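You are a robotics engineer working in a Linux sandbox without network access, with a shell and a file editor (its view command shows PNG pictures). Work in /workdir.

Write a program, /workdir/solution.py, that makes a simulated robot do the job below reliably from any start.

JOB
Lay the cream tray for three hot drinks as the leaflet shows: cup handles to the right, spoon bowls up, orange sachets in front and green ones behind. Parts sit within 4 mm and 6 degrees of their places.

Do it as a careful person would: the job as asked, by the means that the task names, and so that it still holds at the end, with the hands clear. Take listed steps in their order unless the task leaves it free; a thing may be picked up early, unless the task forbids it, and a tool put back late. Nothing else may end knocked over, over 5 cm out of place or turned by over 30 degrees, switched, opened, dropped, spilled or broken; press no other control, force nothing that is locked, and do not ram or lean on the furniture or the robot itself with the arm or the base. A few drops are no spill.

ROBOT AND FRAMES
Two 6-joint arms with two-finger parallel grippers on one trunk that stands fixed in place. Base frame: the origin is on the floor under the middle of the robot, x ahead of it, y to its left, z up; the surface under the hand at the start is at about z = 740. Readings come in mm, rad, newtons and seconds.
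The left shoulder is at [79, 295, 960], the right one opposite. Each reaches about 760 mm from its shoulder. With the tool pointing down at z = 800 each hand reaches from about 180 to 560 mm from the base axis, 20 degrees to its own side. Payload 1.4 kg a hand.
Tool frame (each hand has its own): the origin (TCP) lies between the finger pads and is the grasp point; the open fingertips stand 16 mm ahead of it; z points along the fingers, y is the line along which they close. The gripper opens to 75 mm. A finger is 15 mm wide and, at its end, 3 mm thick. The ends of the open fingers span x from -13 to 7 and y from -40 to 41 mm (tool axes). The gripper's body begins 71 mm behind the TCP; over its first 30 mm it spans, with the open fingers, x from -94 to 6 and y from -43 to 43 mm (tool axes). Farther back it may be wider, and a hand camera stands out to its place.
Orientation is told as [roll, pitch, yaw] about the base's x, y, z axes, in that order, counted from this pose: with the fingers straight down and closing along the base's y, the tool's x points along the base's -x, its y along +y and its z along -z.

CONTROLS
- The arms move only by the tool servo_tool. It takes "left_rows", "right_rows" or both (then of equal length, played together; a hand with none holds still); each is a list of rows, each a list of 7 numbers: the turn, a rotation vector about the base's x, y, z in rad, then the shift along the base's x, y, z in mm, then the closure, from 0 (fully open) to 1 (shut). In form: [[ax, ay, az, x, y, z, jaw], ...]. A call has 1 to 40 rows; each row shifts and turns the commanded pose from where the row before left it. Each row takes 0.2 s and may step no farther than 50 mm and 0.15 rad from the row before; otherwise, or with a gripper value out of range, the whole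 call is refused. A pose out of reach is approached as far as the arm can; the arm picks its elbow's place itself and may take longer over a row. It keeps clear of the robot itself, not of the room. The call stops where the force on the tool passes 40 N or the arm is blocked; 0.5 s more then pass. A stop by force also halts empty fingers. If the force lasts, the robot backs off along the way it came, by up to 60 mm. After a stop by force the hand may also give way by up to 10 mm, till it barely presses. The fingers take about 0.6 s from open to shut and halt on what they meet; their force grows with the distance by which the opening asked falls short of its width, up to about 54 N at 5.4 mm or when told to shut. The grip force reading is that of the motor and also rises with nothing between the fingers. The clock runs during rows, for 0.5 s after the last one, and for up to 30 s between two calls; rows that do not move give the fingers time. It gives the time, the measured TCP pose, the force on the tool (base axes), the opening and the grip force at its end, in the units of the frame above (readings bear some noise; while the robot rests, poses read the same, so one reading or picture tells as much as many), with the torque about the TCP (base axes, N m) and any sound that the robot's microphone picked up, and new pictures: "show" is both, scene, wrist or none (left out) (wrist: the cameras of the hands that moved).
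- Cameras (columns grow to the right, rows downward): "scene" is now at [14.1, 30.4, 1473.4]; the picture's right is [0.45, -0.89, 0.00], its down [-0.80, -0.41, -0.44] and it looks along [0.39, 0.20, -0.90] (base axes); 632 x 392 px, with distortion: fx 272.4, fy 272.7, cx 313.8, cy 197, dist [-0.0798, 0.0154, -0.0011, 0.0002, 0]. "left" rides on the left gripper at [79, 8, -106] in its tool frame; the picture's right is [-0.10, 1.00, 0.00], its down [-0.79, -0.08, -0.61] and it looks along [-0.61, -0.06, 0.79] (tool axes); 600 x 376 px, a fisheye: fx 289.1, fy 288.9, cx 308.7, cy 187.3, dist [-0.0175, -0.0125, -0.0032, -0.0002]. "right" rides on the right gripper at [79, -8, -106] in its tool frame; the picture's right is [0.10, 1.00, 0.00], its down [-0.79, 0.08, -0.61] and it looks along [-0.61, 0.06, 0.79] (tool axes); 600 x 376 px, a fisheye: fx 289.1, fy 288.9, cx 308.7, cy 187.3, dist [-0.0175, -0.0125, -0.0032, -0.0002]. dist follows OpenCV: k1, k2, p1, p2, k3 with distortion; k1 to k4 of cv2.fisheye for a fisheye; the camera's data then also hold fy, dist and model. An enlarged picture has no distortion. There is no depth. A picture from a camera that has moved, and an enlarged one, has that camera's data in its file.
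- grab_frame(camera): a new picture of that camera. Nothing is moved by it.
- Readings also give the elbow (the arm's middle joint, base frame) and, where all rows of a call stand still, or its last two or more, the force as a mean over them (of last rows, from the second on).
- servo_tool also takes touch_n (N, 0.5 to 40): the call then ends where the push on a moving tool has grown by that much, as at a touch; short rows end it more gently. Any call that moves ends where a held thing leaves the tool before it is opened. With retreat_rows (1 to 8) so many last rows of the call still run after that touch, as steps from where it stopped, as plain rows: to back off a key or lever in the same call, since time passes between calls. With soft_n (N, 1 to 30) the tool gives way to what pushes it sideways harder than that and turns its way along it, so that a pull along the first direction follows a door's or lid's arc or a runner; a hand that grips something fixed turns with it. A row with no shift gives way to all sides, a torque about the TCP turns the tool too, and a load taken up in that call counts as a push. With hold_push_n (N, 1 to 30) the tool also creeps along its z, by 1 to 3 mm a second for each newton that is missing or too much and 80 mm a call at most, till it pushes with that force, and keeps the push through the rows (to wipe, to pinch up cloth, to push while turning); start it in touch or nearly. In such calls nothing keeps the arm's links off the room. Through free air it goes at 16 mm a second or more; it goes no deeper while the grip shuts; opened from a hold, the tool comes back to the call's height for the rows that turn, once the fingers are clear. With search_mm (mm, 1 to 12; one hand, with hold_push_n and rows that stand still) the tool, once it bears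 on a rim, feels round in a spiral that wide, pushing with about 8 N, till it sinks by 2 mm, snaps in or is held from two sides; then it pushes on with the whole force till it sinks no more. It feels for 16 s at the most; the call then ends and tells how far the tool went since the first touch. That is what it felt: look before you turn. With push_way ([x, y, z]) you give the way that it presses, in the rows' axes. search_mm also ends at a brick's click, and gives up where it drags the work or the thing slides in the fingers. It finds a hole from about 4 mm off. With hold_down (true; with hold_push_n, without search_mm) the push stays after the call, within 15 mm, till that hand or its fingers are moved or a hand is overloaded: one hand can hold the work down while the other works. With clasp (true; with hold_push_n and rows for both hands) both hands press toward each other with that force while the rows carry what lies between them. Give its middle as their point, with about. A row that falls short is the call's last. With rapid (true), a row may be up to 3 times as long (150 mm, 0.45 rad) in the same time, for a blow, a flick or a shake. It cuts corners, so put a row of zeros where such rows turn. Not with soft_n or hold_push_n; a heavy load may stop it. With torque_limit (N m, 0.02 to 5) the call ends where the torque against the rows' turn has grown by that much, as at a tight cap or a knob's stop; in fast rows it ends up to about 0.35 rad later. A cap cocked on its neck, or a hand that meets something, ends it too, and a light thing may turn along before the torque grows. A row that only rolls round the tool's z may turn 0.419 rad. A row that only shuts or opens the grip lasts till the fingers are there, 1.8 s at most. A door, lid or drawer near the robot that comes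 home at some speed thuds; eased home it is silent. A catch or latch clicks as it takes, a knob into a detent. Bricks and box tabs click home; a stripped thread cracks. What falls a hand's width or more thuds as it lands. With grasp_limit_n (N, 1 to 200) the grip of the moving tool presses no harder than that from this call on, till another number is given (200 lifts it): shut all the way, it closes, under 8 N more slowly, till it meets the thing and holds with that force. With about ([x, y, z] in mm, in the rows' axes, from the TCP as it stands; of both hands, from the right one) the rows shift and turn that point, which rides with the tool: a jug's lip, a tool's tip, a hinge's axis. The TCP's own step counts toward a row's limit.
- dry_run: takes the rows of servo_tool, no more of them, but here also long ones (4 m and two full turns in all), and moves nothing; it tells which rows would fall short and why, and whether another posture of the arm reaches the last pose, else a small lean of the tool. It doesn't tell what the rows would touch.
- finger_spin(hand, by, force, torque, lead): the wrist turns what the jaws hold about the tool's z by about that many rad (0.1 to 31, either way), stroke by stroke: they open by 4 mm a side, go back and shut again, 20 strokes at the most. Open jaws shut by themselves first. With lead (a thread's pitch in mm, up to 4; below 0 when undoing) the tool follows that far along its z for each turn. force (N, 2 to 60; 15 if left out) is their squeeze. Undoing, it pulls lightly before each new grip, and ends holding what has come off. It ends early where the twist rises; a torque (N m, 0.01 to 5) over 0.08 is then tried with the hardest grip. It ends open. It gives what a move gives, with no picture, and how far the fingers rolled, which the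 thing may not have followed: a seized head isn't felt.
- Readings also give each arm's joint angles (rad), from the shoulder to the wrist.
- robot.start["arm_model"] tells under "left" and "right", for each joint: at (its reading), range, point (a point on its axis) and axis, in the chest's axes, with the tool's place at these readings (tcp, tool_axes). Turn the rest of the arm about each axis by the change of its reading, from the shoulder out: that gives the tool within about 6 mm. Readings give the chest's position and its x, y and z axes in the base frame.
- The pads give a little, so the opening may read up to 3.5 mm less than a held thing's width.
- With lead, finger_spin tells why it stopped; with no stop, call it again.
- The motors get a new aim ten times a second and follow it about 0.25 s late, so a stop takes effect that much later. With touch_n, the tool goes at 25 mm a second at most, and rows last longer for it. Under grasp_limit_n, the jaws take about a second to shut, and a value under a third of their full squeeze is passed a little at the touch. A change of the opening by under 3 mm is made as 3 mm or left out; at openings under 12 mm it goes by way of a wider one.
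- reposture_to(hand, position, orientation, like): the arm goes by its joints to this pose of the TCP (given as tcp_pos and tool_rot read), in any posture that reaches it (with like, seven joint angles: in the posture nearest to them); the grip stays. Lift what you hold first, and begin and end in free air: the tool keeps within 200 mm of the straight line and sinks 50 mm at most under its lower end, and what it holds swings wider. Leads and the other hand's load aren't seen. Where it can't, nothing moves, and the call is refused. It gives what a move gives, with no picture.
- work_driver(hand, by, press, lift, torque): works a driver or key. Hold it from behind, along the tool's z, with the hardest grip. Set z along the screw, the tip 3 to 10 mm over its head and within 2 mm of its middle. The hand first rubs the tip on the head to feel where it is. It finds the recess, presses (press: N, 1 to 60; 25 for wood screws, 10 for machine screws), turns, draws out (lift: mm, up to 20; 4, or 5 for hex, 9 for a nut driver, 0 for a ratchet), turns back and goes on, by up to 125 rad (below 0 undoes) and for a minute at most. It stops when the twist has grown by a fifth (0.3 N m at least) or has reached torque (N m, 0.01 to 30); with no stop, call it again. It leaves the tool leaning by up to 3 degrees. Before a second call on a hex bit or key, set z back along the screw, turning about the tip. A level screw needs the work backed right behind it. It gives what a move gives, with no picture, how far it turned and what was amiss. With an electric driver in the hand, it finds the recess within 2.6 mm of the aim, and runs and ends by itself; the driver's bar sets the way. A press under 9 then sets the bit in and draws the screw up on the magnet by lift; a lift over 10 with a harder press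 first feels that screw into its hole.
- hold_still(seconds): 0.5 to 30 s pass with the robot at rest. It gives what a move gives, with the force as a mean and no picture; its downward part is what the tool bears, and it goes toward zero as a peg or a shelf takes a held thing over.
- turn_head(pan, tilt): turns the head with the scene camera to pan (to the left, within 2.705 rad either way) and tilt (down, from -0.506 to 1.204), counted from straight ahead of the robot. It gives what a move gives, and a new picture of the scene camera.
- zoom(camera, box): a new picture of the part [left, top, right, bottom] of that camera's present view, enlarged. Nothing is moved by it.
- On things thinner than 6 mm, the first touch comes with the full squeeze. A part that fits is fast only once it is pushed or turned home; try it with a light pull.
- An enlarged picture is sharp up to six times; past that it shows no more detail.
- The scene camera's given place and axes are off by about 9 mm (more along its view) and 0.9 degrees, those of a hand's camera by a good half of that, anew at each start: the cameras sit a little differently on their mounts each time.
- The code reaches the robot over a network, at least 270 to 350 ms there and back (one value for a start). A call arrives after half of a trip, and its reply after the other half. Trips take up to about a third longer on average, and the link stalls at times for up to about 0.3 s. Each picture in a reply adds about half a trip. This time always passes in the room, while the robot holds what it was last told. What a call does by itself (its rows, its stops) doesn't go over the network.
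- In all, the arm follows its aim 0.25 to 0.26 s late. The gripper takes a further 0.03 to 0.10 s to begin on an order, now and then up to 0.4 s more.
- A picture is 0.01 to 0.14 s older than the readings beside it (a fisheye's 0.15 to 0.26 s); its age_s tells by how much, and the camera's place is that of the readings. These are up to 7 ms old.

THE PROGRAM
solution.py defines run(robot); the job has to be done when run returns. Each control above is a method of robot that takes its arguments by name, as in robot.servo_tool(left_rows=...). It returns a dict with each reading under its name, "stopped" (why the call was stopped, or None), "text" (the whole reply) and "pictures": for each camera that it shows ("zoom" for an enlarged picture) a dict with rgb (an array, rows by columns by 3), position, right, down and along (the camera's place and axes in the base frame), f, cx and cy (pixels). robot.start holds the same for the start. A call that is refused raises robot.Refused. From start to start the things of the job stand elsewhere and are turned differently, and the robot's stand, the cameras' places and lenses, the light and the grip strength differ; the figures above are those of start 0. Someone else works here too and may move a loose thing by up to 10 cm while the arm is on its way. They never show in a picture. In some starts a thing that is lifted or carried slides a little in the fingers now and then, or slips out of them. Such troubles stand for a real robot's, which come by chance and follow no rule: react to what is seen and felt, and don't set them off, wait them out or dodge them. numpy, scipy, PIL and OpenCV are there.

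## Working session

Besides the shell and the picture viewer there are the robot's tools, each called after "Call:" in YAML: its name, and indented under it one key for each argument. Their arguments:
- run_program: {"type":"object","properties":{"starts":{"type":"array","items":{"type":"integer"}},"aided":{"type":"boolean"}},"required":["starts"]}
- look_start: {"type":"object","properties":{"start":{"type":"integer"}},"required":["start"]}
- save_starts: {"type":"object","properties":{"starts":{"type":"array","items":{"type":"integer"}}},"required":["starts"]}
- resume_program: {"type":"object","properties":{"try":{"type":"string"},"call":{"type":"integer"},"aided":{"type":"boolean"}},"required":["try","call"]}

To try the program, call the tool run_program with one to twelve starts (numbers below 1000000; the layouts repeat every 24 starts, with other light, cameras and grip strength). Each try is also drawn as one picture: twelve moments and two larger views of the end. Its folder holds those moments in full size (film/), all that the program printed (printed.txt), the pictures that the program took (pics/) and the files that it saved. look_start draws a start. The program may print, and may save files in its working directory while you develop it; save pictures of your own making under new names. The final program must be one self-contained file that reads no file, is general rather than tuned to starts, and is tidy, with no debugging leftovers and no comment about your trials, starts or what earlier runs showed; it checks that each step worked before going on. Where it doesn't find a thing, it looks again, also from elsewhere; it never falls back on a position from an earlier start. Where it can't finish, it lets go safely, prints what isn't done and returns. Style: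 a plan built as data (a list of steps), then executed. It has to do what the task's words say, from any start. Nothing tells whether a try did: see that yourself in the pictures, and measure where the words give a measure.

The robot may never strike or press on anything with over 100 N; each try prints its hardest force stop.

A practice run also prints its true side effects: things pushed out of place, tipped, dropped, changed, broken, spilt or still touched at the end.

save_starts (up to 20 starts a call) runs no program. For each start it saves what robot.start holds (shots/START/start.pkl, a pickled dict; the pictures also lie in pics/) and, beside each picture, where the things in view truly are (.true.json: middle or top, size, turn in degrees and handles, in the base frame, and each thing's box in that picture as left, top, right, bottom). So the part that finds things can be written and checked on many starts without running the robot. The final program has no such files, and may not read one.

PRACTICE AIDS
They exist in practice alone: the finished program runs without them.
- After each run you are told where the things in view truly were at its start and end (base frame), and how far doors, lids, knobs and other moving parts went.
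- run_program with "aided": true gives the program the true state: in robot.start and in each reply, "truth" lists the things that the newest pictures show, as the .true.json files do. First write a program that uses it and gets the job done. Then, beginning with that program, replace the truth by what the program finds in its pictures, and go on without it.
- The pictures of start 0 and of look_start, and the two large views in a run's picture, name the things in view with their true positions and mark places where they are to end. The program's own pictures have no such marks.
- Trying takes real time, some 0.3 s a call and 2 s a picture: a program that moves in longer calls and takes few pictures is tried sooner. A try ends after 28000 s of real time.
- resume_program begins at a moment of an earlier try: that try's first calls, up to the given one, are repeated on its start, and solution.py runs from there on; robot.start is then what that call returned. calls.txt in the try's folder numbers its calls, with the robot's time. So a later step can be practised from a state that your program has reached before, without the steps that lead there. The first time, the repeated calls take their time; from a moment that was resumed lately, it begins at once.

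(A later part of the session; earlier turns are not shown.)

```bash
cd /workdir; cat src/f_plan.py
```

```text
# ------------------------------------------------------------------ choosing grasps and ways

TRUNK = drum(70, 860, 1600, -20, 0)
HOVER, ROOMY = 24.0, 20.0
MEETING_SPOTS = [(x, y, MAT + z) for x in (340, 400) for y in (-90, -30, 30, 90) for z in (170, 230)]
MEETING_TURNS = Rotation.from_euler("ZYZ", list(product(range(0, 360, 20), range(10, 100, 20), range(0, 360, 20))),
                                    degrees=True).as_matrix()


@dataclass(eq=False)
class Place:
    """Where a thing is to stand: on what, at which pose in that one's frame, and under how high a rim."""
    support: Thing
    pose: np.ndarray
    rim: float = 0.0
    lift: float = 35.0      # how far above it the thing is clear of all that stands round it
    period: float = 0.0     # the turn after which it is right again; 0 if any turn is
    lead: float = 0.0       # the turn that the support lacks, and is to be given by the thing that goes into it

    def poses(self):
        return self.support.pose @ self.pose @ np.array([turn(Z, yaw) for yaw in np.arange(0, 360, self.period or 15.0)])

    def error(self, thing):
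        """By how many mm and degrees the thing is off."""
        T = inverse(self.support.pose @ self.pose) @ thing.pose
        twist = abs(wrap(yaw_of(T), self.period)) if self.period else 0.0
        return norm(apply(T, thing.shape.middle) - thing.shape.middle), float(np.hypot(tilt_of(T), twist))

    def holds(self, thing):
        """Whether the thing stands here, however badly."""
        return self.error(thing)[0] < 14

    def receive(self, thing):
        """A thing that is let go here comes to stand at a known height, unless it hangs on the rim."""
        frame = self.support.pose @ self.pose
        T = inverse(frame) @ thing.pose
        if thing.shape.flat:
            thing.put(frame @ turn(Z, yaw_of(T)), (1.5, 1.5, 0.3, 3, 3, 3), self.support)
        else:
            thing.put(thing.pose, (1.5, 1.5, 1.5, 2, 2, 2), self.support)

    def seat(self, thing):
        """A thing that is seen to stand flat here is at a known height."""
        frame = self.support.pose @ self.pose
        T = inverse(frame) @ thing.pose
        if not thing.shape.flat and tilt_of(T) < 3 and abs(T[2, 3]) < 2.5:
            thing.put(frame @ upright(*T[:2, 3], 0, yaw_of(T)), (0.5, 0.5, 0.1, 0.1, 0.1, 2), self.support)


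@dataclass(eq=False)
class Move:
    """One arm takes a thing with this grasp, and the thing goes to the goal, if need be through the other hand."""
    cost: float
    thing: Thing
    arm: Arm = None
    grasp: np.ndarray = None
    goal: Place = None
    passed: bool = False
    final: bool = False

    def __lt__(self, other):
        return self.cost < other.cost


class Room:
    """The solids and spheres that a moving arm has to keep clear of."""

    def __init__(self, solids, spheres=np.zeros((0, 4)), floor=MAT):
        self.solids, self.spheres, self.floor = solids, spheres, floor

    def clearance(self, spheres):
        """The least gap for each set of spheres (..., n, 4), up to ROOMY mm."""
        flat = spheres.reshape(-1, 4)
        centres, gaps = flat[:, :3], np.minimum(flat[:, 2] - flat[:, 3] - self.floor, ROOMY)
        lows, highs = (centres - flat[:, 3:]).T.copy(), (centres + flat[:, 3:]).T.copy()
        for solid in self.solids:
            reach, near = np.abs(solid.frame[:3, :3]) @ solid.half + ROOMY, slice(None)
            for axis, middle in enumerate(solid.frame[:3, 3]):
                within = (lows[axis, near] < middle + reach[axis]) & (highs[axis, near] > middle - reach[axis])
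                near = near[within] if axis else np.flatnonzero(within)
            gaps[near] = np.minimum(gaps[near], solid.distance(centres[near]) - flat[near, 3])
        if len(self.spheres):
            gaps = np.minimum(gaps, (cdist(centres, self.spheres[:, :3]) - self.spheres[:, 3]).min(1) - flat[:, 3])
        return gaps.reshape(spheres.shape[:-1]).min(-1)


def padded_hand(arm, width):
    """The hand's spheres, grown by what is doubtful about their places: more, the farther from the fingertips."""
    spheres = hand_spheres(width, arm.side)
    spheres[:, 3] += np.clip(-spheres[:, 2] / 25 - 0.5, 0, 4)
    return spheres


def padded_arm(arm, tools):
    return arm.chain.spheres(arm.chain.joints(tools))[..., 1:, :] + [0, 0, 0, 6]


def strain(q):
    """The cost of postures: it grows toward the joints' limits, at last steeply, and is endless beyond them."""
    slack = np.minimum(q - LIMITS[:, 0], LIMITS[:, 1] - q)
    cost = sum(weight * np.maximum(1 - slack / zone, 0) ** 2
               for weight, zone in ((2.5, [.3, .3, .45, .19, .6, .33]), (14, [.1, .1, .16, .07, .1, .07]))).sum(-1)
    return np.where(slack.min(-1) > 0, cost, np.inf)


def crowding(gap):
    return np.where(gap > -1.5, (np.maximum(9 - gap, 0) / 3.2) ** 2 + 3 * np.maximum(2 - gap, 0) ** 2, np.inf)


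def raised(tools, height):
    return shift(z=height) @ tools


def leaned(tools, pivots, degrees):
    return pose(pivots) @ turn(Y, -degrees) @ pose(-pivots) @ tools


def lifted(tools, foot, height, style):
    """The tools that have lifted a thing, in this style, off this point."""
    return raised(leaned(tools, foot, style.lean(height)), height)


def backed_off(shape, tools, distance, style):
    """The tools moved back out of a grasp: upward, as far as that lies in the plane of the fingers."""
    closing = tools[..., :3, 1]
    way = -tools[..., :3, 2] if shape.slim else unit(Z - closing * closing[..., 2:])
    return pose(way * distance) @ leaned(tools, apply(tools, FINGERTIP * Z), style.lean(distance) - style.lean())


def beside(giver, grasp, taker, shape):
    """The cost of each of the taker's grasps beside the giver's hand."""
    room = Room([], moved_spheres(grasp, padded_hand(giver, shape.gap)), -np.inf)
    hands = moved_spheres(np.array([shape.grasps, shape.grasps @ shift(z=-30)]), padded_hand(taker, shape.gap))
    return crowding(0.7 * room.clearance(hands).min(0) - 4)


@cache
def pairings(giver, taker, shape):
    return np.array([beside(giver, grasp, taker, shape) for grasp in shape.grasps])


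class Planner:
    def __init__(self, world):
        self.world, self.shunned = world, defaultdict(float)

    def room(self, but, floor=MAT, arm=None):
        return Room([TRUNK, *self.world.solids(but)], *([arm.spheres()] if arm else []), floor=floor)

    def costs(self, arm, thing, tools, foot, lift, rise, rooms):
        """For each style, the cost of lifting the thing so high and of the open hand's way to or from it.

        `rooms` hold what the hand has to keep clear of with the thing and without it.
        """
        shape, flat = thing.shape, tools.reshape(-1, 4, 4)
        _, first, index = np.unique(np.round(flat.reshape(-1, 16) + 0.0013, 2), axis=0, return_index=True, return_inverse=True)
        flat, depth = flat[first], shape.depth
        costs = np.full((len(shape.styles), len(flat)), np.inf)
        for i, style in enumerate(shape.styles):
            holding = np.array([lifted(flat, foot, height, style) for height in np.linspace(0, lift, 4)])
            free = np.array([backed_off(shape, raised(holding[0], rise), distance, style)
                             for distance in (0, depth / 2, depth, depth + HOVER)])
            cost = strain(arm.angles(np.vstack([holding, free]))).max(0) + style.cost
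            cost += (np.arccos(np.clip(-flat[:, 2, 2], -1, 1)) / (35 * DEG)) ** 2
            usable = np.flatnonzero(cost < costs.min(0))
            if len(usable):
                gaps = [rooms[0].clearance(moved_spheres(holding[:, usable], padded_hand(arm, shape.width))),
                        rooms[1].clearance(moved_spheres(free[:, usable], padded_hand(arm, shape.gap))),
                        rooms[0].clearance(padded_arm(arm, holding[::3, usable]))]
                costs[i, usable] = cost[usable] + crowding(np.vstack(gaps).min(0))
        return costs[:, index.ravel()].reshape(len(costs), *tools.shape[:-2])

    def taking(self, arm, thing, grasps):
        """Costs by the style, the twist and the grasp."""
        shape, T = thing.shape, thing.pose
        floor = min(MAT, apply(T, shape.skin)[:, 2].min() + 18 * np.sin(tilt_of(T) * DEG))
        twists = np.array(shape.twists[:None if tilt_of(T) < 8 else 1])[:, None]
        tools = T @ np.array([turn(Z, twist) for twist in twists])[:, None] @ grasps
        twisting = np.where(shape.turnable(grasps) | (twists == 0), (twists / 20) ** 2, np.inf)
        rooms = self.room(self.world.load(thing), floor), self.room([thing], floor)
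        return self.costs(arm, thing, tools, T[:3, 3], thing.lift, 0.0, rooms) + twisting

    def leaving(self, arm, thing, place, grasps):
        """Costs by the style, the place's turn and the grasp."""
        poses, shape, room = place.poses(), thing.shape, self.room(self.world.load(thing))
        return self.costs(arm, thing, poses[:, None] @ grasps, poses[0, :3, 3], place.lift, shape.rise, (room, room))

    def shun(self, move):
        """Make grasps like the one of a move that went wrong dearer."""
        likeness = np.trace(move.thing.shape.grasps[:, :3, :3] @ move.grasp[:3, :3].T, axis1=1, axis2=2)
        self.shunned[move.arm, move.thing] += 3 * np.exp(4 * (likeness - 3))

    def route(self, thing, place, stations):
        """The next move: straight to the place if that goes well, else to a station or through the other hand."""
        arms, grasps, awkwardness = self.world.arms, thing.shape.grasps, thing.shape.awkwardness
        first = np.array([self.taking(arm, thing, grasps).min((0, 1)) + awkwardness + self.shunned[arm, thing] for arm in arms])
        last = np.array([self.leaving(arm, thing, place, grasps).min((0, 1)) for arm in arms])
        goals, ends = [place], [last]
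        for station in stations if (first + last).min() > 9 else ():
            there = np.full((len(station.poses()), *first.shape), np.inf)
            for i, usable in enumerate(np.isfinite(np.minimum(first, last)) | thing.shape.slim):
                if usable.any():
                    there[:, i, usable] = self.leaving(arms[i], thing, station, grasps[usable]).min(0)
            for k, costs in enumerate(there):
                turned = replace(station, pose=station.pose @ turn(Z, k * station.period), period=360)
                goals.append(turned if station.period else station)
                ends.append(costs + (12 if thing.shape.slim else 5) + (costs + last + awkwardness).min())
        ends = np.array(ends)
        goal, i, k = np.unravel_index((first + ends).argmin(), ends.shape)
        best = Move((first + ends).min(), thing, arms[i], grasps[k], goals[goal])
        for i, (giver, taker) in enumerate((arms, arms[::-1]) if thing.shape.slim and best.cost > 9 else ()):
            onward = ends[:, 1 - i].min(0)
            bounds = first[i] + (onward + pairings(giver, taker, thing.shape)).min(1) + 4
            for k in np.argsort(bounds)[:8]:
                if bounds[k] < best.cost:
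                    cost, j, _ = self.meeting(giver, grasps[k], taker, thing, onward)
                    best = min(best, Move(first[i, k] + cost + 4, thing, giver, grasps[k], goals[ends[:, 1 - i, j].argmin()], True))
        return best

    def meeting(self, giver, grasp, taker, thing, costs):
        """The cost, the number of the taker's grasp and the thing's pose in the air for the best way to pass it on."""
        shape, eye, room = thing.shape, self.world.scene.pose[:3, 3], self.room([thing])
        costs = costs + beside(giver, grasp, taker, shape)
        poses = np.array([pose(spot) @ pose(np.zeros((len(MEETING_TURNS), 3)), MEETING_TURNS) @ pose(-shape.middle)
                          for spot in MEETING_SPOTS]).reshape(-1, 4, 4)

        def effort(arm, tools):
            tools = np.array([tools, tools @ shift(z=-shape.depth - HOVER)])
            return 0.5 * strain(arm.angles(tools)).max(0) + (1 + tools[0, :, 2, 2]) ** 2
        given = effort(giver, poses @ grasp) + 2 * (1 - np.abs((unit(eye - poses[:, :3, 3]) * poses[:, :3, 0]).sum(1)))
        poses, given = poses[np.isfinite(given)], given[np.isfinite(given)]
        best = np.inf, 0, None
        for k in np.argsort(costs)[:5]:
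            total = costs[k] + given + effort(taker, poses @ shape.grasps[k])
            for i in np.argsort(total)[:40]:
                if total[i] < best[0]:
                    tools = poses[i] @ grasp, poses[i] @ shape.grasps[k]
                    links = [padded_arm(arm, T) for arm, T in zip((giver, taker), tools)]
                    hands = [moved_spheres(T, padded_hand(arm, shape.gap)) for arm, T in zip((giver, taker), tools)]
                    if min(room.clearance(np.vstack(links + hands) + [0, 0, 0, 10]), Room([], hands[1]).clearance(links[0]),
                           Room([], np.vstack([links[0], hands[0]])).clearance(links[1])) >= ROOMY:
                        hidden = shaded(apply(poses[i], shape.skin), eye, np.vstack(links + hands)).mean()
                        best = min(best, (total[i] + 3 * hidden, k, poses[i]), key=lambda b: b[0])
        return best

    def gauge(self, arm, margin=ROOMY):
        """A function that tells for tool poses how clear the arm is with what it holds, up to the margin."""
        load = self.world.load(arm.held)
        room = self.room(load, arm=self.world.other(arm))
        skins = [np.pad(apply(inverse(arm.tool) @ thing.pose, thing.shape.skin), ((0, 0), (0, 1))) for thing in load]
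        hand = np.vstack([padded_hand(arm, arm.width), *skins]) + [0, 0, 0, margin - ROOMY]
        return lambda tools: np.minimum(room.clearance(moved_spheres(tools, hand)), room.clearance(padded_arm(arm, tools)))

    def way(self, arm, goal, margin=ROOMY):
        """Angles through which the arm can swing to these, clear of everything; a load is carried low."""
        gauge = self.gauge(arm, margin)

        def clearance(q):
            tools = arm.tool_at(q)
            return gauge(tools), tools[..., :3, 3]

        nodes = np.array([arm.q, goal, *self.waypoints(arm, arm.q), *self.waypoints(arm, goal)])
        nodes = np.vstack([nodes[:2], nodes[2:][np.isfinite(strain(nodes[2:]))]])
        gaps, places = clearance(nodes)
        tolls = (ROOMY - gaps) / 2 + bool(arm.held) * np.maximum(places[:, 2] - places[:2, 2].max(), 0) / 100
        keep = (gaps >= min(ROOMY, max(gaps[:2].min() + 5, 10))) | (np.arange(len(nodes)) < 2)
        nodes, gaps, tolls = nodes[keep], gaps[keep], tolls[keep]
        lengths = cdist(nodes * [1, 1, 1, .5, .5, .3], nodes * [1, 1, 1, .5, .5, .3]) + 0.25

        def passable(i, j):
            q = nodes[i] + np.linspace(0, 1, int(14 * lengths[i, j]) + 5)[:, None] * (nodes[j] - nodes[i])
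            gap, at = clearance(q)
            ends = [gaps[k] - 2 + 0.12 * np.linalg.norm(at - at[end], axis=1) for k, end in ((i, 0), (j, -1))]
            return (gap >= np.minimum(ROOMY - 2, np.minimum(*ends))).all()

        queue, reached = [(0.0, 0.0, [0])], set()
        while queue:
            _, length, path = heappop(queue)
            if path[-1] in reached or len(path) > 1 and not passable(*path[-2:]):
                continue
            if path[-1] == 1:
                return nodes[path[1:]]
            reached.add(path[-1])
            for j in set(range(len(nodes))) - reached:
                further = length + lengths[path[-1], j] + (j != 1) * tolls[j]
                heappush(queue, (further + (j != 1) * lengths[j, 1], further, path + [j]))
        raise NoWay(f"no free way for the {arm.name} arm")

    @staticmethod
    def waypoints(arm, q):
        """Postures above, behind, before and beside this one."""
        tool = arm.tool_at(q)
        out = unit((tool[:3, 3] - [60, 300 * arm.side, 0]) * [1, 1, 0])
        poses = [pose(up * Z - back * out) @ tool for up, back in
                 ((25, 0), (50, 0), (90, 0), (140, 0), (40, 30), (80, 50), (130, 70), (180, 120), (110, -60), (0, 50))]
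        poses += [tool @ shift(z=-back) for back in (40, 90)] + [shift(35) @ tool, shift(60, 0, 60) @ tool]
        high = [np.r_[q[0] + swerve, shoulder, elbow, wrist, yaw, q[5]] for swerve in (-0.4, 0, 0.4)
                for shoulder, elbow, wrist, yaw in ((.25, 1.55, 1.34, 1.57), (.45, 1.25, 1.3, 1.57), (.1, 1.6, .9, q[4]))]
        return [*arm.angles(np.array(poses)), *high]
```

```bash
cd /workdir; cat src/e_world.py
```

```text
# ------------------------------------------------------------------ what the robot knows of its table

WORK_AREA = np.array([[180.0, -580.0], [820.0, 880.0]])
PLATE_FRONT, PLATE_TOP = 163.5, 860.0      # the plate that carries the arms
HEAD_POSES = ((0.3, 1.0), (0.1, 0.9), (0.6, 0.9))      # pan and tilt
NOWHERE = shift(z=-3000)
HEAD_CAMERA_SPREAD = (9, 9, 12, 1, 1, 1)
STEADY = (1e-3,) * 6
FOUND, FOUND_LEVEL = (10, 10, 4, 8, 8, 8), (8, 8, 0.3, 0.1, 0.1, 5)
TRAY_DRIFT = (0.5, 0.5, 1e-3, 1e-3, 1e-3, 0.15)
SEEN_FROM_AFAR = (2.5, 2.5, 2.0, 1.0, 1.0, 2.0)
SLIDING = np.array([1, 0, 1, 0, 1, 0])      # the ways in which a thing can slide between the fingers
SEEN_WELL, SEEN_IN_PART, BORNE_OUT = 25, 18, 0.5
CREAM = np.array([1.0, 0.98, 0.88])


def spread(deviations):
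    return np.diag(np.square(deviations, dtype=float))


def shaded(points, eye, spheres):
    """Which of the points lie behind one of the spheres; those round the eye itself do not count."""
    ranges = np.linalg.norm(points - eye, axis=1, keepdims=True)
    centres, radii = spheres[:, :3] - eye, spheres[:, 3]
    distances = np.linalg.norm(centres, axis=1)
    ahead = (points - eye) / ranges @ centres.T
    crossed = (distances ** 2 - ahead ** 2 < radii ** 2) & (ahead > 0) & (ahead < ranges + radii)
    return crossed[:, distances > radii + 15].any(1)


@dataclass(eq=False)
class Thing:
    """A thing whose pose is kept in the frame of its support, so that it moves along with that."""
    name: str
    shape: Shape
    colour: int = ANY
    local: np.ndarray = None
    covariance: np.ndarray = None
    support: "Thing" = None
    last: np.ndarray = None     # its pose when it was lost

    @property
    def lost(self):
        return self.pose[2, 3] < 0

    @property
    def lift(self):
        """How far it has to be lifted to be clear of all that stands round it."""
        return max(self.shape.lift, self.support.shape.wall if self.support else 0)

    @property
    def frame(self):
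        return self.support.pose if self.support else np.eye(4)

    @property
    def pose(self):
        return self.frame @ self.local

    @pose.setter
    def pose(self, T):
        self.local = inverse(self.frame) @ T

    @property
    def level(self):
        return self.support.level + 1 if self.support else 0

    @property
    def solids(self):
        return [solid.moved(self.pose) for solid in self.shape.solids]

    @property
    def middle(self):
        return apply(self.pose, self.shape.middle)

    def put(self, T, deviations, support=None):
        self.support, self.covariance = support, spread(deviations)
        self.pose = T

    def lose(self):
        self.last = self.pose
        self.put(NOWHERE, FOUND)

    def seen(self, T, covariance, doubt=STEADY):
        """Take in a fitted pose; a round thing keeps its turn."""
        if not self.shape.period:
            T = T @ turn(Z, yaw_of(self.pose) - yaw_of(T))
        self.pose, self.covariance = T, covariance + spread(self.shape.drift) + spread(doubt)
        if not self.shape.flat and tilt_of(T) < 3.0:
            self.pose = upright(*self.middle - self.shape.middle, yaw_of(T))
            keep = np.array([1, 1, 1, 0.3, 0.3, 1])
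            self.covariance = self.covariance * np.outer(keep, keep)


class World:
    """The things on the table, placed in the frame of the head camera, and the ways to look at them."""

    def __init__(self, robot, arms):
        self.robot, self.arms, self.things = robot, arms, []
        self.scene = self.tray = None
        self.plate = block(0, 0, PLATE_FRONT + 2.5, 440, 800, PLATE_TOP + 3)
        self.whites = {}

    def other(self, arm):
        return self.arms[arm is self.arms[0]]

    def load(self, thing):
        """The thing, if there is one, and all that stands on it."""
        return [thing, *(other for other in self.things if other.support is thing)] if thing else []

    def solids(self, but=()):
        return [self.plate] + [solid for thing in self.things if thing not in but for solid in thing.solids]

    def hidden(self, view, points, thing=None):
        """Which of the points lie behind another thing or behind the robot."""
        eye = view.pose[:3, 3]
        hidden = np.zeros(len(points), bool)
        for solid in self.solids(but=[thing]):
            hidden |= solid.hides(points, eye, 0.3)
        for arm in self.arms:
            own = arm is view.arm
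            hidden |= shaded(points, eye, arm.spheres(view.pose @ inverse(arm.mount) if own else None) + [0, 0, 0, 2 - own])
        return hidden

    def outline(self, view, thing):
        edges = thing.shape.edges(apply(inverse(thing.pose), view.pose[:3, 3]), thing.colour)
        edges = edges[view.shows(view.pixels(apply(thing.pose, edges.at)))]
        return edges[~self.hidden(view, apply(thing.pose, edges.at), thing)]

    def fit(self, views, things, reaches, landmarks=(), camera=spread(STEADY), start=None):
        """Fit the first view's camera, with this covariance, and the things to the pictures; landmarks stay put.

        A thing in the hand that took the first view moves with the camera, and within the fingers.
        """
        eye, origin, arm = views[0], views[0].pose, views[0].arm
        poses, frames = [thing.pose for thing in things], [inverse(thing.frame) for thing in things]

        def assume(x):
            eye.pose = nudged(origin, x[:6])
            for thing, T, frame, delta in zip(things, poses, frames, x[6:].reshape(-1, 6)):
                if arm and thing is arm.held:
                    thing.local = eye.pose @ inverse(arm.mount) @ nudged(np.eye(4), delta) @ arm.first_grip
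                else:
                    thing.local = frame @ nudged(T, delta)
        prior = block_diag(camera, *[thing.covariance for thing in things])
        start = None if start is None else np.pad(start, (0, len(prior) - len(start)))
        return fit_edges(list(product(views, [*things, *landmarks])), self.outline, assume, prior, reaches, start)

    def balance(self, view):
        """Learn from the tray's cream floor how white looks to this camera."""
        points = apply(self.tray.pose, [(x, y, TRAY.FLOOR) for x in range(-105, 20, 15) for y in range(-180, 181, 15)])
        points = points[view.shows(view.pixels(points)) & ~self.hidden(view, points, self.tray)]
        if len(points) > 20:
            white = np.median(view.sample(view.pixels(points)), axis=0) / CREAM
            overexposed = white[0] > 250
            self.whites[view.arm] = np.full(3, white.max()) if overexposed else white

    def colours(self, view, pixels):
        return view.sample(pixels) / self.whites.get(view.arm, 200.0)

    def colour_seen(self, view, thing):
        """How much of what lies just within the thing's outline has its colour."""
        edges = self.outline(view, thing)
        edges = edges[edges.kind == thing.colour].moved(thing.pose)
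        if thing.colour == ANY or len(edges) < 5:
            return 1.0
        uv, normal = edge_pixels(view, edges)
        scale = view.focal[0] / norm(thing.middle - view.pose[:3, 3])
        return colour_share(self.colours(view, uv - normal * max(1.8 * scale, 1.5)), thing.colour)

    def zoom(self, point, radius):
        """An enlarged picture of the head camera round a point."""
        scene = self.scene
        middle = scene.pixels(point)
        half = min(radius / norm(point - scene.pose[:3, 3]) * scene.focal[0], scene.height / 2)
        middle = np.clip(middle, half, np.array([scene.width, scene.height]) - half)
        box = [float(v) for v in (*middle - half, *middle + half)]
        return View(self.robot.zoom(camera="scene", box=box)["pictures"]["zoom"], scene.pose)

    def close_up(self, thing):
        return self.zoom(thing.middle, max(1.15 * thing.shape.radius, 165))

    def overview(self):
        return [self.zoom(np.array([400.0, y, MAT]), 440) for y in (480, -150)]

    def open_ground(self, view, thing):
        """A picture that is 1 where nothing that is known stands in the way."""
        v, u = np.mgrid[:view.height:6, :view.width:6]
        rays = view.rays(np.c_[u.ravel(), v.ravel()]) @ view.pose[:3, :3].T
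        points = view.pose[:3, 3] + rays * (MAT + 22 - view.pose[2, 3]) / np.minimum(rays[:, 2:], -0.05)
        free = ~self.hidden(view, points, thing).reshape(v.shape)
        return cv2.resize(free.astype(np.float32), (view.width, view.height))

    def sightings(self, view, thing, area, rests):
        """Poses within the area at which the thing's outline would suit the picture, with their merits."""
        shape, ground, found = thing.shape, self.open_ground(view, thing), []
        distance = norm(view.pose[:3, 3] - [*np.mean(area, axis=0), MAT])
        step, cell = 4.0, 4.0 * np.clip(distance // 16, 12, 50)
        axis = np.arange(-cell / 2 - step, cell / 2 + step + 0.1, step)
        shifts = np.stack(np.meshgrid(axis, axis, [0]), -1).reshape(-1, 3)
        blur = round(float(np.clip(2.0 * view.focal[0] / distance, 1.2, 3.0)), 1)
        for x, y in product(*[np.arange(low + cell / 2, high + cell / 2, cell) for low, high in area.T]):
            if view.shows(view.pixels(shifts[::7] + [x, y, MAT])).mean() < 0.2:
                continue
            for rest in rests:
                T = shift(x, y, MAT) @ rest
                edges = shape.body(apply(inverse(T), view.pose[:3, 3]), thing.colour).thinned(shape.samples).moved(T)
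                if not len(edges):
                    continue
                uv = view.pixels(edges.at[:, None] + shifts)
                shown = view.sample(uv, ground) * view.shows(uv)
                normal = edge_pixels(view, edges)[1]
                merit = edge_merit(view, uv, normal, edges.kind, blur)
                merit = edges.weight @ (merit * shown) / np.maximum(edges.weight @ shown, 0.65 * edges.weight.sum())
                peaks = np.flatnonzero((maximum_filter(merit.reshape(len(axis), -1), 5).ravel() == merit) & (merit > 0.05))
                coloured = edges.kind == thing.colour
                if thing.colour != ANY and coloured.any() and len(peaks):
                    within = (uv[:, peaks] - 2 * blur * normal[:, None])[coloured].swapaxes(0, 1)
                    merit[peaks] *= 0.2 + np.minimum(colour_share(self.colours(view, within), thing.colour), 0.6)
                found += [(merit[i], view, pose(shifts[i]) @ T) for i in peaks]
        return found

    def face(self, view, thing):
        """Turn a round thing so that its handle or its tubes suit the picture."""
        trials = []
        for yaw in np.arange(0, thing.shape.period, 4.0):
            T = thing.pose @ turn(Z, yaw)
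            marks = thing.shape.marks(apply(inverse(T), view.pose[:3, 3]), thing.colour)
            if marks is None:
                return
            if len(marks):
                uv, normal = edge_pixels(view, marks.moved(T))
                merit = edge_merit(view, uv[:, None], normal, marks.kind, 1.2)[:, 0] * view.shows(uv)
                trials.append((merit.sum() / (len(marks) + 10), yaw))
        if trials:
            thing.pose = thing.pose @ turn(Z, max(trials)[1])

    def quality(self, view, thing, fit):
        return fit.support(thing) * min(1, fit.seen(thing) / SEEN_WELL, 2.5 * self.colour_seen(view, thing))

    def pin_down(self, view, thing):
        """Fit a thing whose pose is known only roughly, from several beginnings. Returns how good the best fit is."""
        rough, best = thing.pose, (0.0, thing.pose, thing.covariance)
        doubt = spread(FOUND if thing.shape.tips else FOUND_LEVEL)
        beginnings = [(0, 0, 0, 0, 0), (4, 0, 0, 0, 0), (-4, 0, 0, 0, 0), (0, 4, 0, 0, 0), (0, -4, 0, 0, 0)]
        if thing.shape.tips:
            beginnings += [(0, 0, 0, 11, 0), (0, 0, 0, -11, 0), (0, 0, 0, 0, 11), (0, 0, 0, 0, -11)]
        for delta in beginnings:
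            thing.pose, thing.covariance = rough, doubt
            start = nudged(pose(thing.middle), [*delta, 0]) @ inverse(pose(thing.middle)) @ rough
            self.fit([view], [thing], WIDE[:3], start=np.r_[np.zeros(6), difference(start, rough)])
            self.face(view, thing)
            fit = self.fit([view], [thing], WIDE[1:])
            merit = self.quality(view, thing, fit)
            if merit > best[0]:
                best = merit, thing.pose, fit.covariance[6:, 6:]
            if merit > 0.85:
                break
        thing.pose, thing.covariance = best[1:]
        return best[0]

    def candidates(self, thing, views, area, rests):
        """The few likeliest poses of the thing, each with the view that shows it."""
        thing.pose = NOWHERE
        others, chosen = self.solids(but=[thing]), []
        found = sorted((s for view in views for s in self.sightings(view, thing, area, rests)), key=lambda s: -s[0])
        for merit, view, T in found:
            core = apply(T, thing.shape.middle)
            if len(chosen) == 4 or merit < 0.6 * found[0][0] and chosen:
                break
            if all(solid.distance(core) > 0 for solid in others) and all(norm(core - c) > 25 for c, _, _ in chosen):
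                chosen.append((core, view, T))
        return [candidate[1:] for candidate in chosen]

    def search(self, thing, views, area=WORK_AREA, least=BORNE_OUT):
        """Look for a lost thing all over the area. Returns whether it was found with at least this quality."""
        best = least, NOWHERE, thing.covariance
        for view, T in (c for rests in thing.shape.rests for c in self.candidates(thing, views, area, rests)):
            thing.pose = T
            quality = self.pin_down(view if view.arm else self.close_up(thing), thing)
            note("sighting", thing.name, T[:3, 3], 0, round(quality, 2))
            best = max(best, (quality, thing.pose, thing.covariance), key=lambda b: b[0])
            if quality > 0.7:
                break
        thing.pose = best[1]
        if not thing.lost:
            thing.seen(best[1], best[2], SEEN_FROM_AFAR if thing.shape.tips else np.multiply(SEEN_FROM_AFAR, [1, 1, 1, .1, .1, .3]))
        return not thing.lost

    def search_at(self, thing, places, least):
        """Look for a lost thing at these places. Returns whether it was found with at least this quality."""
        best = least, NOWHERE, None
        for place in places:
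            T = min(place.poses(), key=lambda T: norm(difference(T, thing.last)[3:]))
            thing.put(T, (3, 3, 0.5, 3, 3, 8), place.support)
            view = self.close_up(thing)
            self.face(view, thing)
            quality = self.quality(view, thing, self.fit([view], [thing], WIDE))
            note("  sought at", thing.name, T[:3, 3], quality)
            best = max(best, (quality, thing.pose, place.support), key=lambda b: b[0])
        thing.put(best[1], SEEN_FROM_AFAR, best[2])
        return not thing.lost

    def agreement(self, views, thing):
        """How well the head's pictures bear out the pose that the thing is believed to have; 1 if they do not show it."""
        view, before = max(views, key=lambda view: len(self.outline(view, thing))), (thing.local, thing.covariance)
        thing.covariance = spread((2, 2, 1, 1, 1, 2) if thing.shape.tips else (1, 1, 0.3, 0.1, 0.1, 0.3))
        fit = self.fit([view], [thing], NEAR)
        thing.local, thing.covariance = before
        note("doubt", thing.name, fit.support(thing), fit.seen(thing))
        return fit.support(thing) if fit.seen(thing) >= SEEN_WELL else 1.0

    def measure(self, thing):
        """Fit a thing that stands in its place, and what stands on it, to a close picture of the head camera."""
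        view = self.zoom(thing.middle, 125)
        for each in self.load(thing):
            before, attempts = (each.local, each.covariance), []
            for wobble in [np.eye(4), *each.shape.wobbles]:
                each.local, each.covariance = before[0] @ wobble, spread(each.shape.settling)
                fit = self.fit([view], [each], WIDE[1:])
                attempts.append((fit.support(each) - 2.5 * bool(attempts) / max(fit.seen(each), 1), fit, each.pose))
            _, fit, T = max(attempts, key=lambda attempt: attempt[0])
            each.local, each.covariance = before
            if fit.seen(each) >= SEEN_IN_PART and fit.support(each) > BORNE_OUT:
                each.seen(T, fit.covariance[6:, 6:])
            note("measure", each, fit, attempts)
        record(self, view, [], self.load(thing), [each.pose for each in self.load(thing)])

    def find_tray(self):
        """Find the tray, and by it the true pose of the head camera."""
        tray = Thing("tray", TRAY)
        for pan, tilt in HEAD_POSES:
            self.scene = View(self.robot.turn_head(pan=pan, tilt=tilt)["pictures"]["scene"])
            views = self.overview()
            for _, T in (c for rests in TRAY.rests for c in self.candidates(tray, views, WORK_AREA, rests)):
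                tray.put(T, (30, 30, 0.1, 0.02, 0.02, 4))
                view = self.close_up(tray)
                fit = self.fit([view], [tray], VERY_WIDE + WIDE, camera=spread(HEAD_CAMERA_SPREAD))
                if fit.support(tray) > 0.6:
                    self.scene.pose, self.tray = view.pose, tray
                    tray.covariance = spread(TRAY_DRIFT)
                    self.things.append(tray)
                    self.balance(view)
                    return
        raise Trouble("the tray is not in view")

    def find_plate(self):
        """The robot's plate hides the front of the table. Its edge is the first change outward from its plain top."""
        view = self.zoom(np.array([PLATE_FRONT, 0, PLATE_TOP]), 260)
        x, y = np.meshgrid(np.arange(-36.0, 36), np.arange(-200.0, 201, 8))
        colours = view.sample(view.pixels(np.stack([x + PLATE_FRONT, y, np.full_like(x, PLATE_TOP)], -1)))
        colours = cv2.blur(colours, (1, 3))
        change = edge_strength(colours[:, :-4], colours[:, 4:], np.full(len(y), ANY))
        slope, offset = siegelslopes(x[0, 3 + (change > 0.045).argmax(1)], y[:, 0])
        self.plate = self.plate.moved(upright(offset, 0, 0, -slope / DEG))
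        note("plate", offset, -slope / DEG)

    def expect(self, name, shape, colour):
        """A thing that is yet to be found."""
        self.things.append(Thing(name, shape, colour, self.tray.pose))
        self.things[-1].lose()
        return self.things[-1]

    def add(self, name, shape, support, local):
        thing = Thing(name, shape, ANY, local, spread((1.5, 1.5, 0.2, 0.5, 1.5, 1.5)), support)
        self.things.append(thing)
        return thing

    def find_sachets(self, box):
        """Read the colour that stands in each slot of the supply box."""
        box.shape = BOX
        sachets = [self.add("sachet", SACHET, box, shift(x, y, BOX.FLOOR)) for x, y in slot_places(0, 0)]
        view = self.close_up(box)
        band = np.array([(-3, y, z) for y in np.linspace(-25, 25, 11) for z in (72, 75, 78)])
        for sachet in sachets:
            seen = self.colours(view, view.pixels(apply(sachet.pose, band)))
            colour = max(("orange", "purple", "green"), key=lambda name: colour_share(seen, COLOURS[name]))
            sachet.name, sachet.colour = colour + " sachet", COLOURS[colour]
            note(colour, colour_share(seen, sachet.colour))
        self.fit([view], [box, *sachets], WIDE[1:])

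    def find_spoons(self, stand):
        spoons = [self.add("spoon", SPOON, stand, shift(x, 0, STAND.FLOOR)) for x in STAND.HOLES]
        self.fit([self.close_up(stand)], [stand, *spoons], WIDE[1:])

    def hand_view(self, arm):
        picture = arm.play_rows([], show="wrist")["pictures"][arm.name]
        return View(picture, arm.tool @ arm.mount, arm)

    def look_at_fingers(self, view):
        """Learn how the camera sits on the hand. Returns whether the picture shows that."""
        arm = view.arm
        fingers, mount = Thing("fingers", Fingers(arm.width), local=np.eye(4)), arm.mount
        edges, fits = fingers.shape.body(None, ANY), []

        def assume(x):
            view.pose = nudged(mount, x)
        for depth in (0, 6, -6, 12, -12, 18, -18, 24, -24):
            start = np.r_[depth * mount[:3, 2], 0, 0, 0]
            assume(start)
            start[:3] -= 0.42 * mount[:3, :2] @ best_shift(view, edges, 36)
            fits.append(fit_edges([(view, fingers)], lambda *_: edges, assume, arm.covariance[MOUNT, MOUNT], WIDE, start))
            if fits[-1].support(fingers) > 0.85:
                break
        fit = max(fits, key=lambda fit: fit.support(fingers))
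        note("fingers", fit.x, len(fits), fit.support(fingers))
        if fit.support(fingers) > 0.7:
            arm.learn(np.eye(len(arm.errors))[MOUNT], fit.x, fit.covariance)
        view.pose = arm.tool @ arm.mount
        return fit.support(fingers) > 0.7

    def look(self, arm, things=(), helpers=(), extra=(), view=None):
        """Fit the hand, these things and what it holds to a picture of its camera and any of the head's.

        Helpers are fitted too but need not show. Returns the things that the pictures do not bear out; unless there
        are none, nothing is learnt.
        """
        view, tray = view or self.hand_view(arm), self.tray
        things = [*things, *([arm.held] if arm.held else [])]
        loose = [*things, *helpers, tray]
        camera, jacobian = arm.camera_belief()
        doubt = jacobian @ arm.covariance @ jacobian.T
        before, attempts = [(thing.local, thing.covariance) for thing in loose], []
        for boldly in (False, True):
            view.pose, start = camera, np.zeros(6 + 6 * len(loose))
            tray.covariance = spread(TRAY_DRIFT if extra else STEADY)
            if arm.held:
                arm.held.covariance = spread(arm.held.shape.play)
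                start[6 * len(things):6 * len(things) + 6] = difference(arm.grip @ inverse(arm.first_grip), np.eye(4))
            if boldly:
                self.guess_shifts([view, *extra], things, start)
            fit = self.fit([view, *extra], loose, VERY_WIDE if boldly else WIDE, camera=doubt, start=start)
            supports = {thing: fit.support(thing) for thing in (*things, tray) if fit.seen(thing) >= (200 if thing is tray else 10)}
            known = list(supports.values()) or [0]
            attempts.append((np.mean(known) - 0.05 * boldly, fit, supports, view.pose, [thing.pose for thing in loose]))
            for thing, state in zip(loose, before):
                thing.local, thing.covariance = state
            if min(known) > 0.65:
                break
        _, fit, supports, view.pose, poses = max(attempts, key=lambda attempt: attempt[0])
        note("look", arm, fit, things, len(attempts))
        record(self, view, extra, loose, poses)
        missed = [thing for thing, support in supports.items() if support < 0.42]
        if missed:
            return missed
        for i, (thing, T) in sorted(enumerate(zip(loose, poses), 1), key=lambda entry: entry[1][0].level):
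            part = slice(6 * i, 6 * i + 6)
            if thing is arm.held:
                arm.grip = arm.mount @ inverse(view.pose) @ T
                if extra or norm(fit.x[part] / thing.shape.play) > 3:
                    arm.first_grip = nudged(np.eye(4), fit.x[part] * (SLIDING if thing.shape.flat else 1)) @ arm.first_grip
            elif thing in supports or fit.support(thing) > BORNE_OUT:
                thing.seen(T, fit.covariance[part, part])
        arm.learn(jacobian, fit.x[:6], fit.covariance[:6, :6])
        return []

    def guess_shifts(self, views, things, start):
        """Where a fit from the believed poses fails, begin it from the best shift of each outline in the pictures."""
        arm, moves = views[0].arm, {}
        for i, thing in sorted(enumerate([self.tray, *things]), key=lambda entry: entry[1].level):
            view, edges = max(((view, self.outline(view, thing)) for view in views[:None if i else 1]), key=lambda v: len(v[1]))
            if len(edges) < (10 if i else 80):
                continue
            edges = edges.moved(thing.pose)
            middle, centre = view.pixels(edges.at).mean(0), edges.at.mean(0)
            seen, expected = view.rays([middle + best_shift(view, edges, 22 if i else 40), middle]) @ view.pose[:3, :3].T
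            seen = rotvec_matrix(start[3:6] * DEG * (view is views[0])) @ seen
            move = norm(centre - view.pose[:3, 3]) * (seen - expected) - moves.get(thing.support, 0)
            if i == 0:
                start[3:6] = np.cross(seen, expected) / DEG
            elif thing is arm.held:
                start[6 * i:6 * i + 3] += move @ arm.tool[:3, :3] * SLIDING[:3]
                thing.covariance = spread(thing.shape.play * (1 + 3 * SLIDING if thing.shape.flat else np.full(6, 3)))
            elif thing.shape.flat and thing.support:
                start[6 * i + 3:6 * i + 6] = np.clip(np.cross(Z, move) / max(centre[2] - thing.pose[2, 3], 40) / DEG, -8, 8)
                thing.covariance = thing.covariance + 4 * spread(thing.shape.settling)
            else:
                start[6 * i:6 * i + 3] = moves[thing] = move
                thing.covariance = thing.covariance + spread((6, 6, 2, 3, 3, 4) if thing.shape.tips else (6, 6, 0, 0, 0, 2))
```

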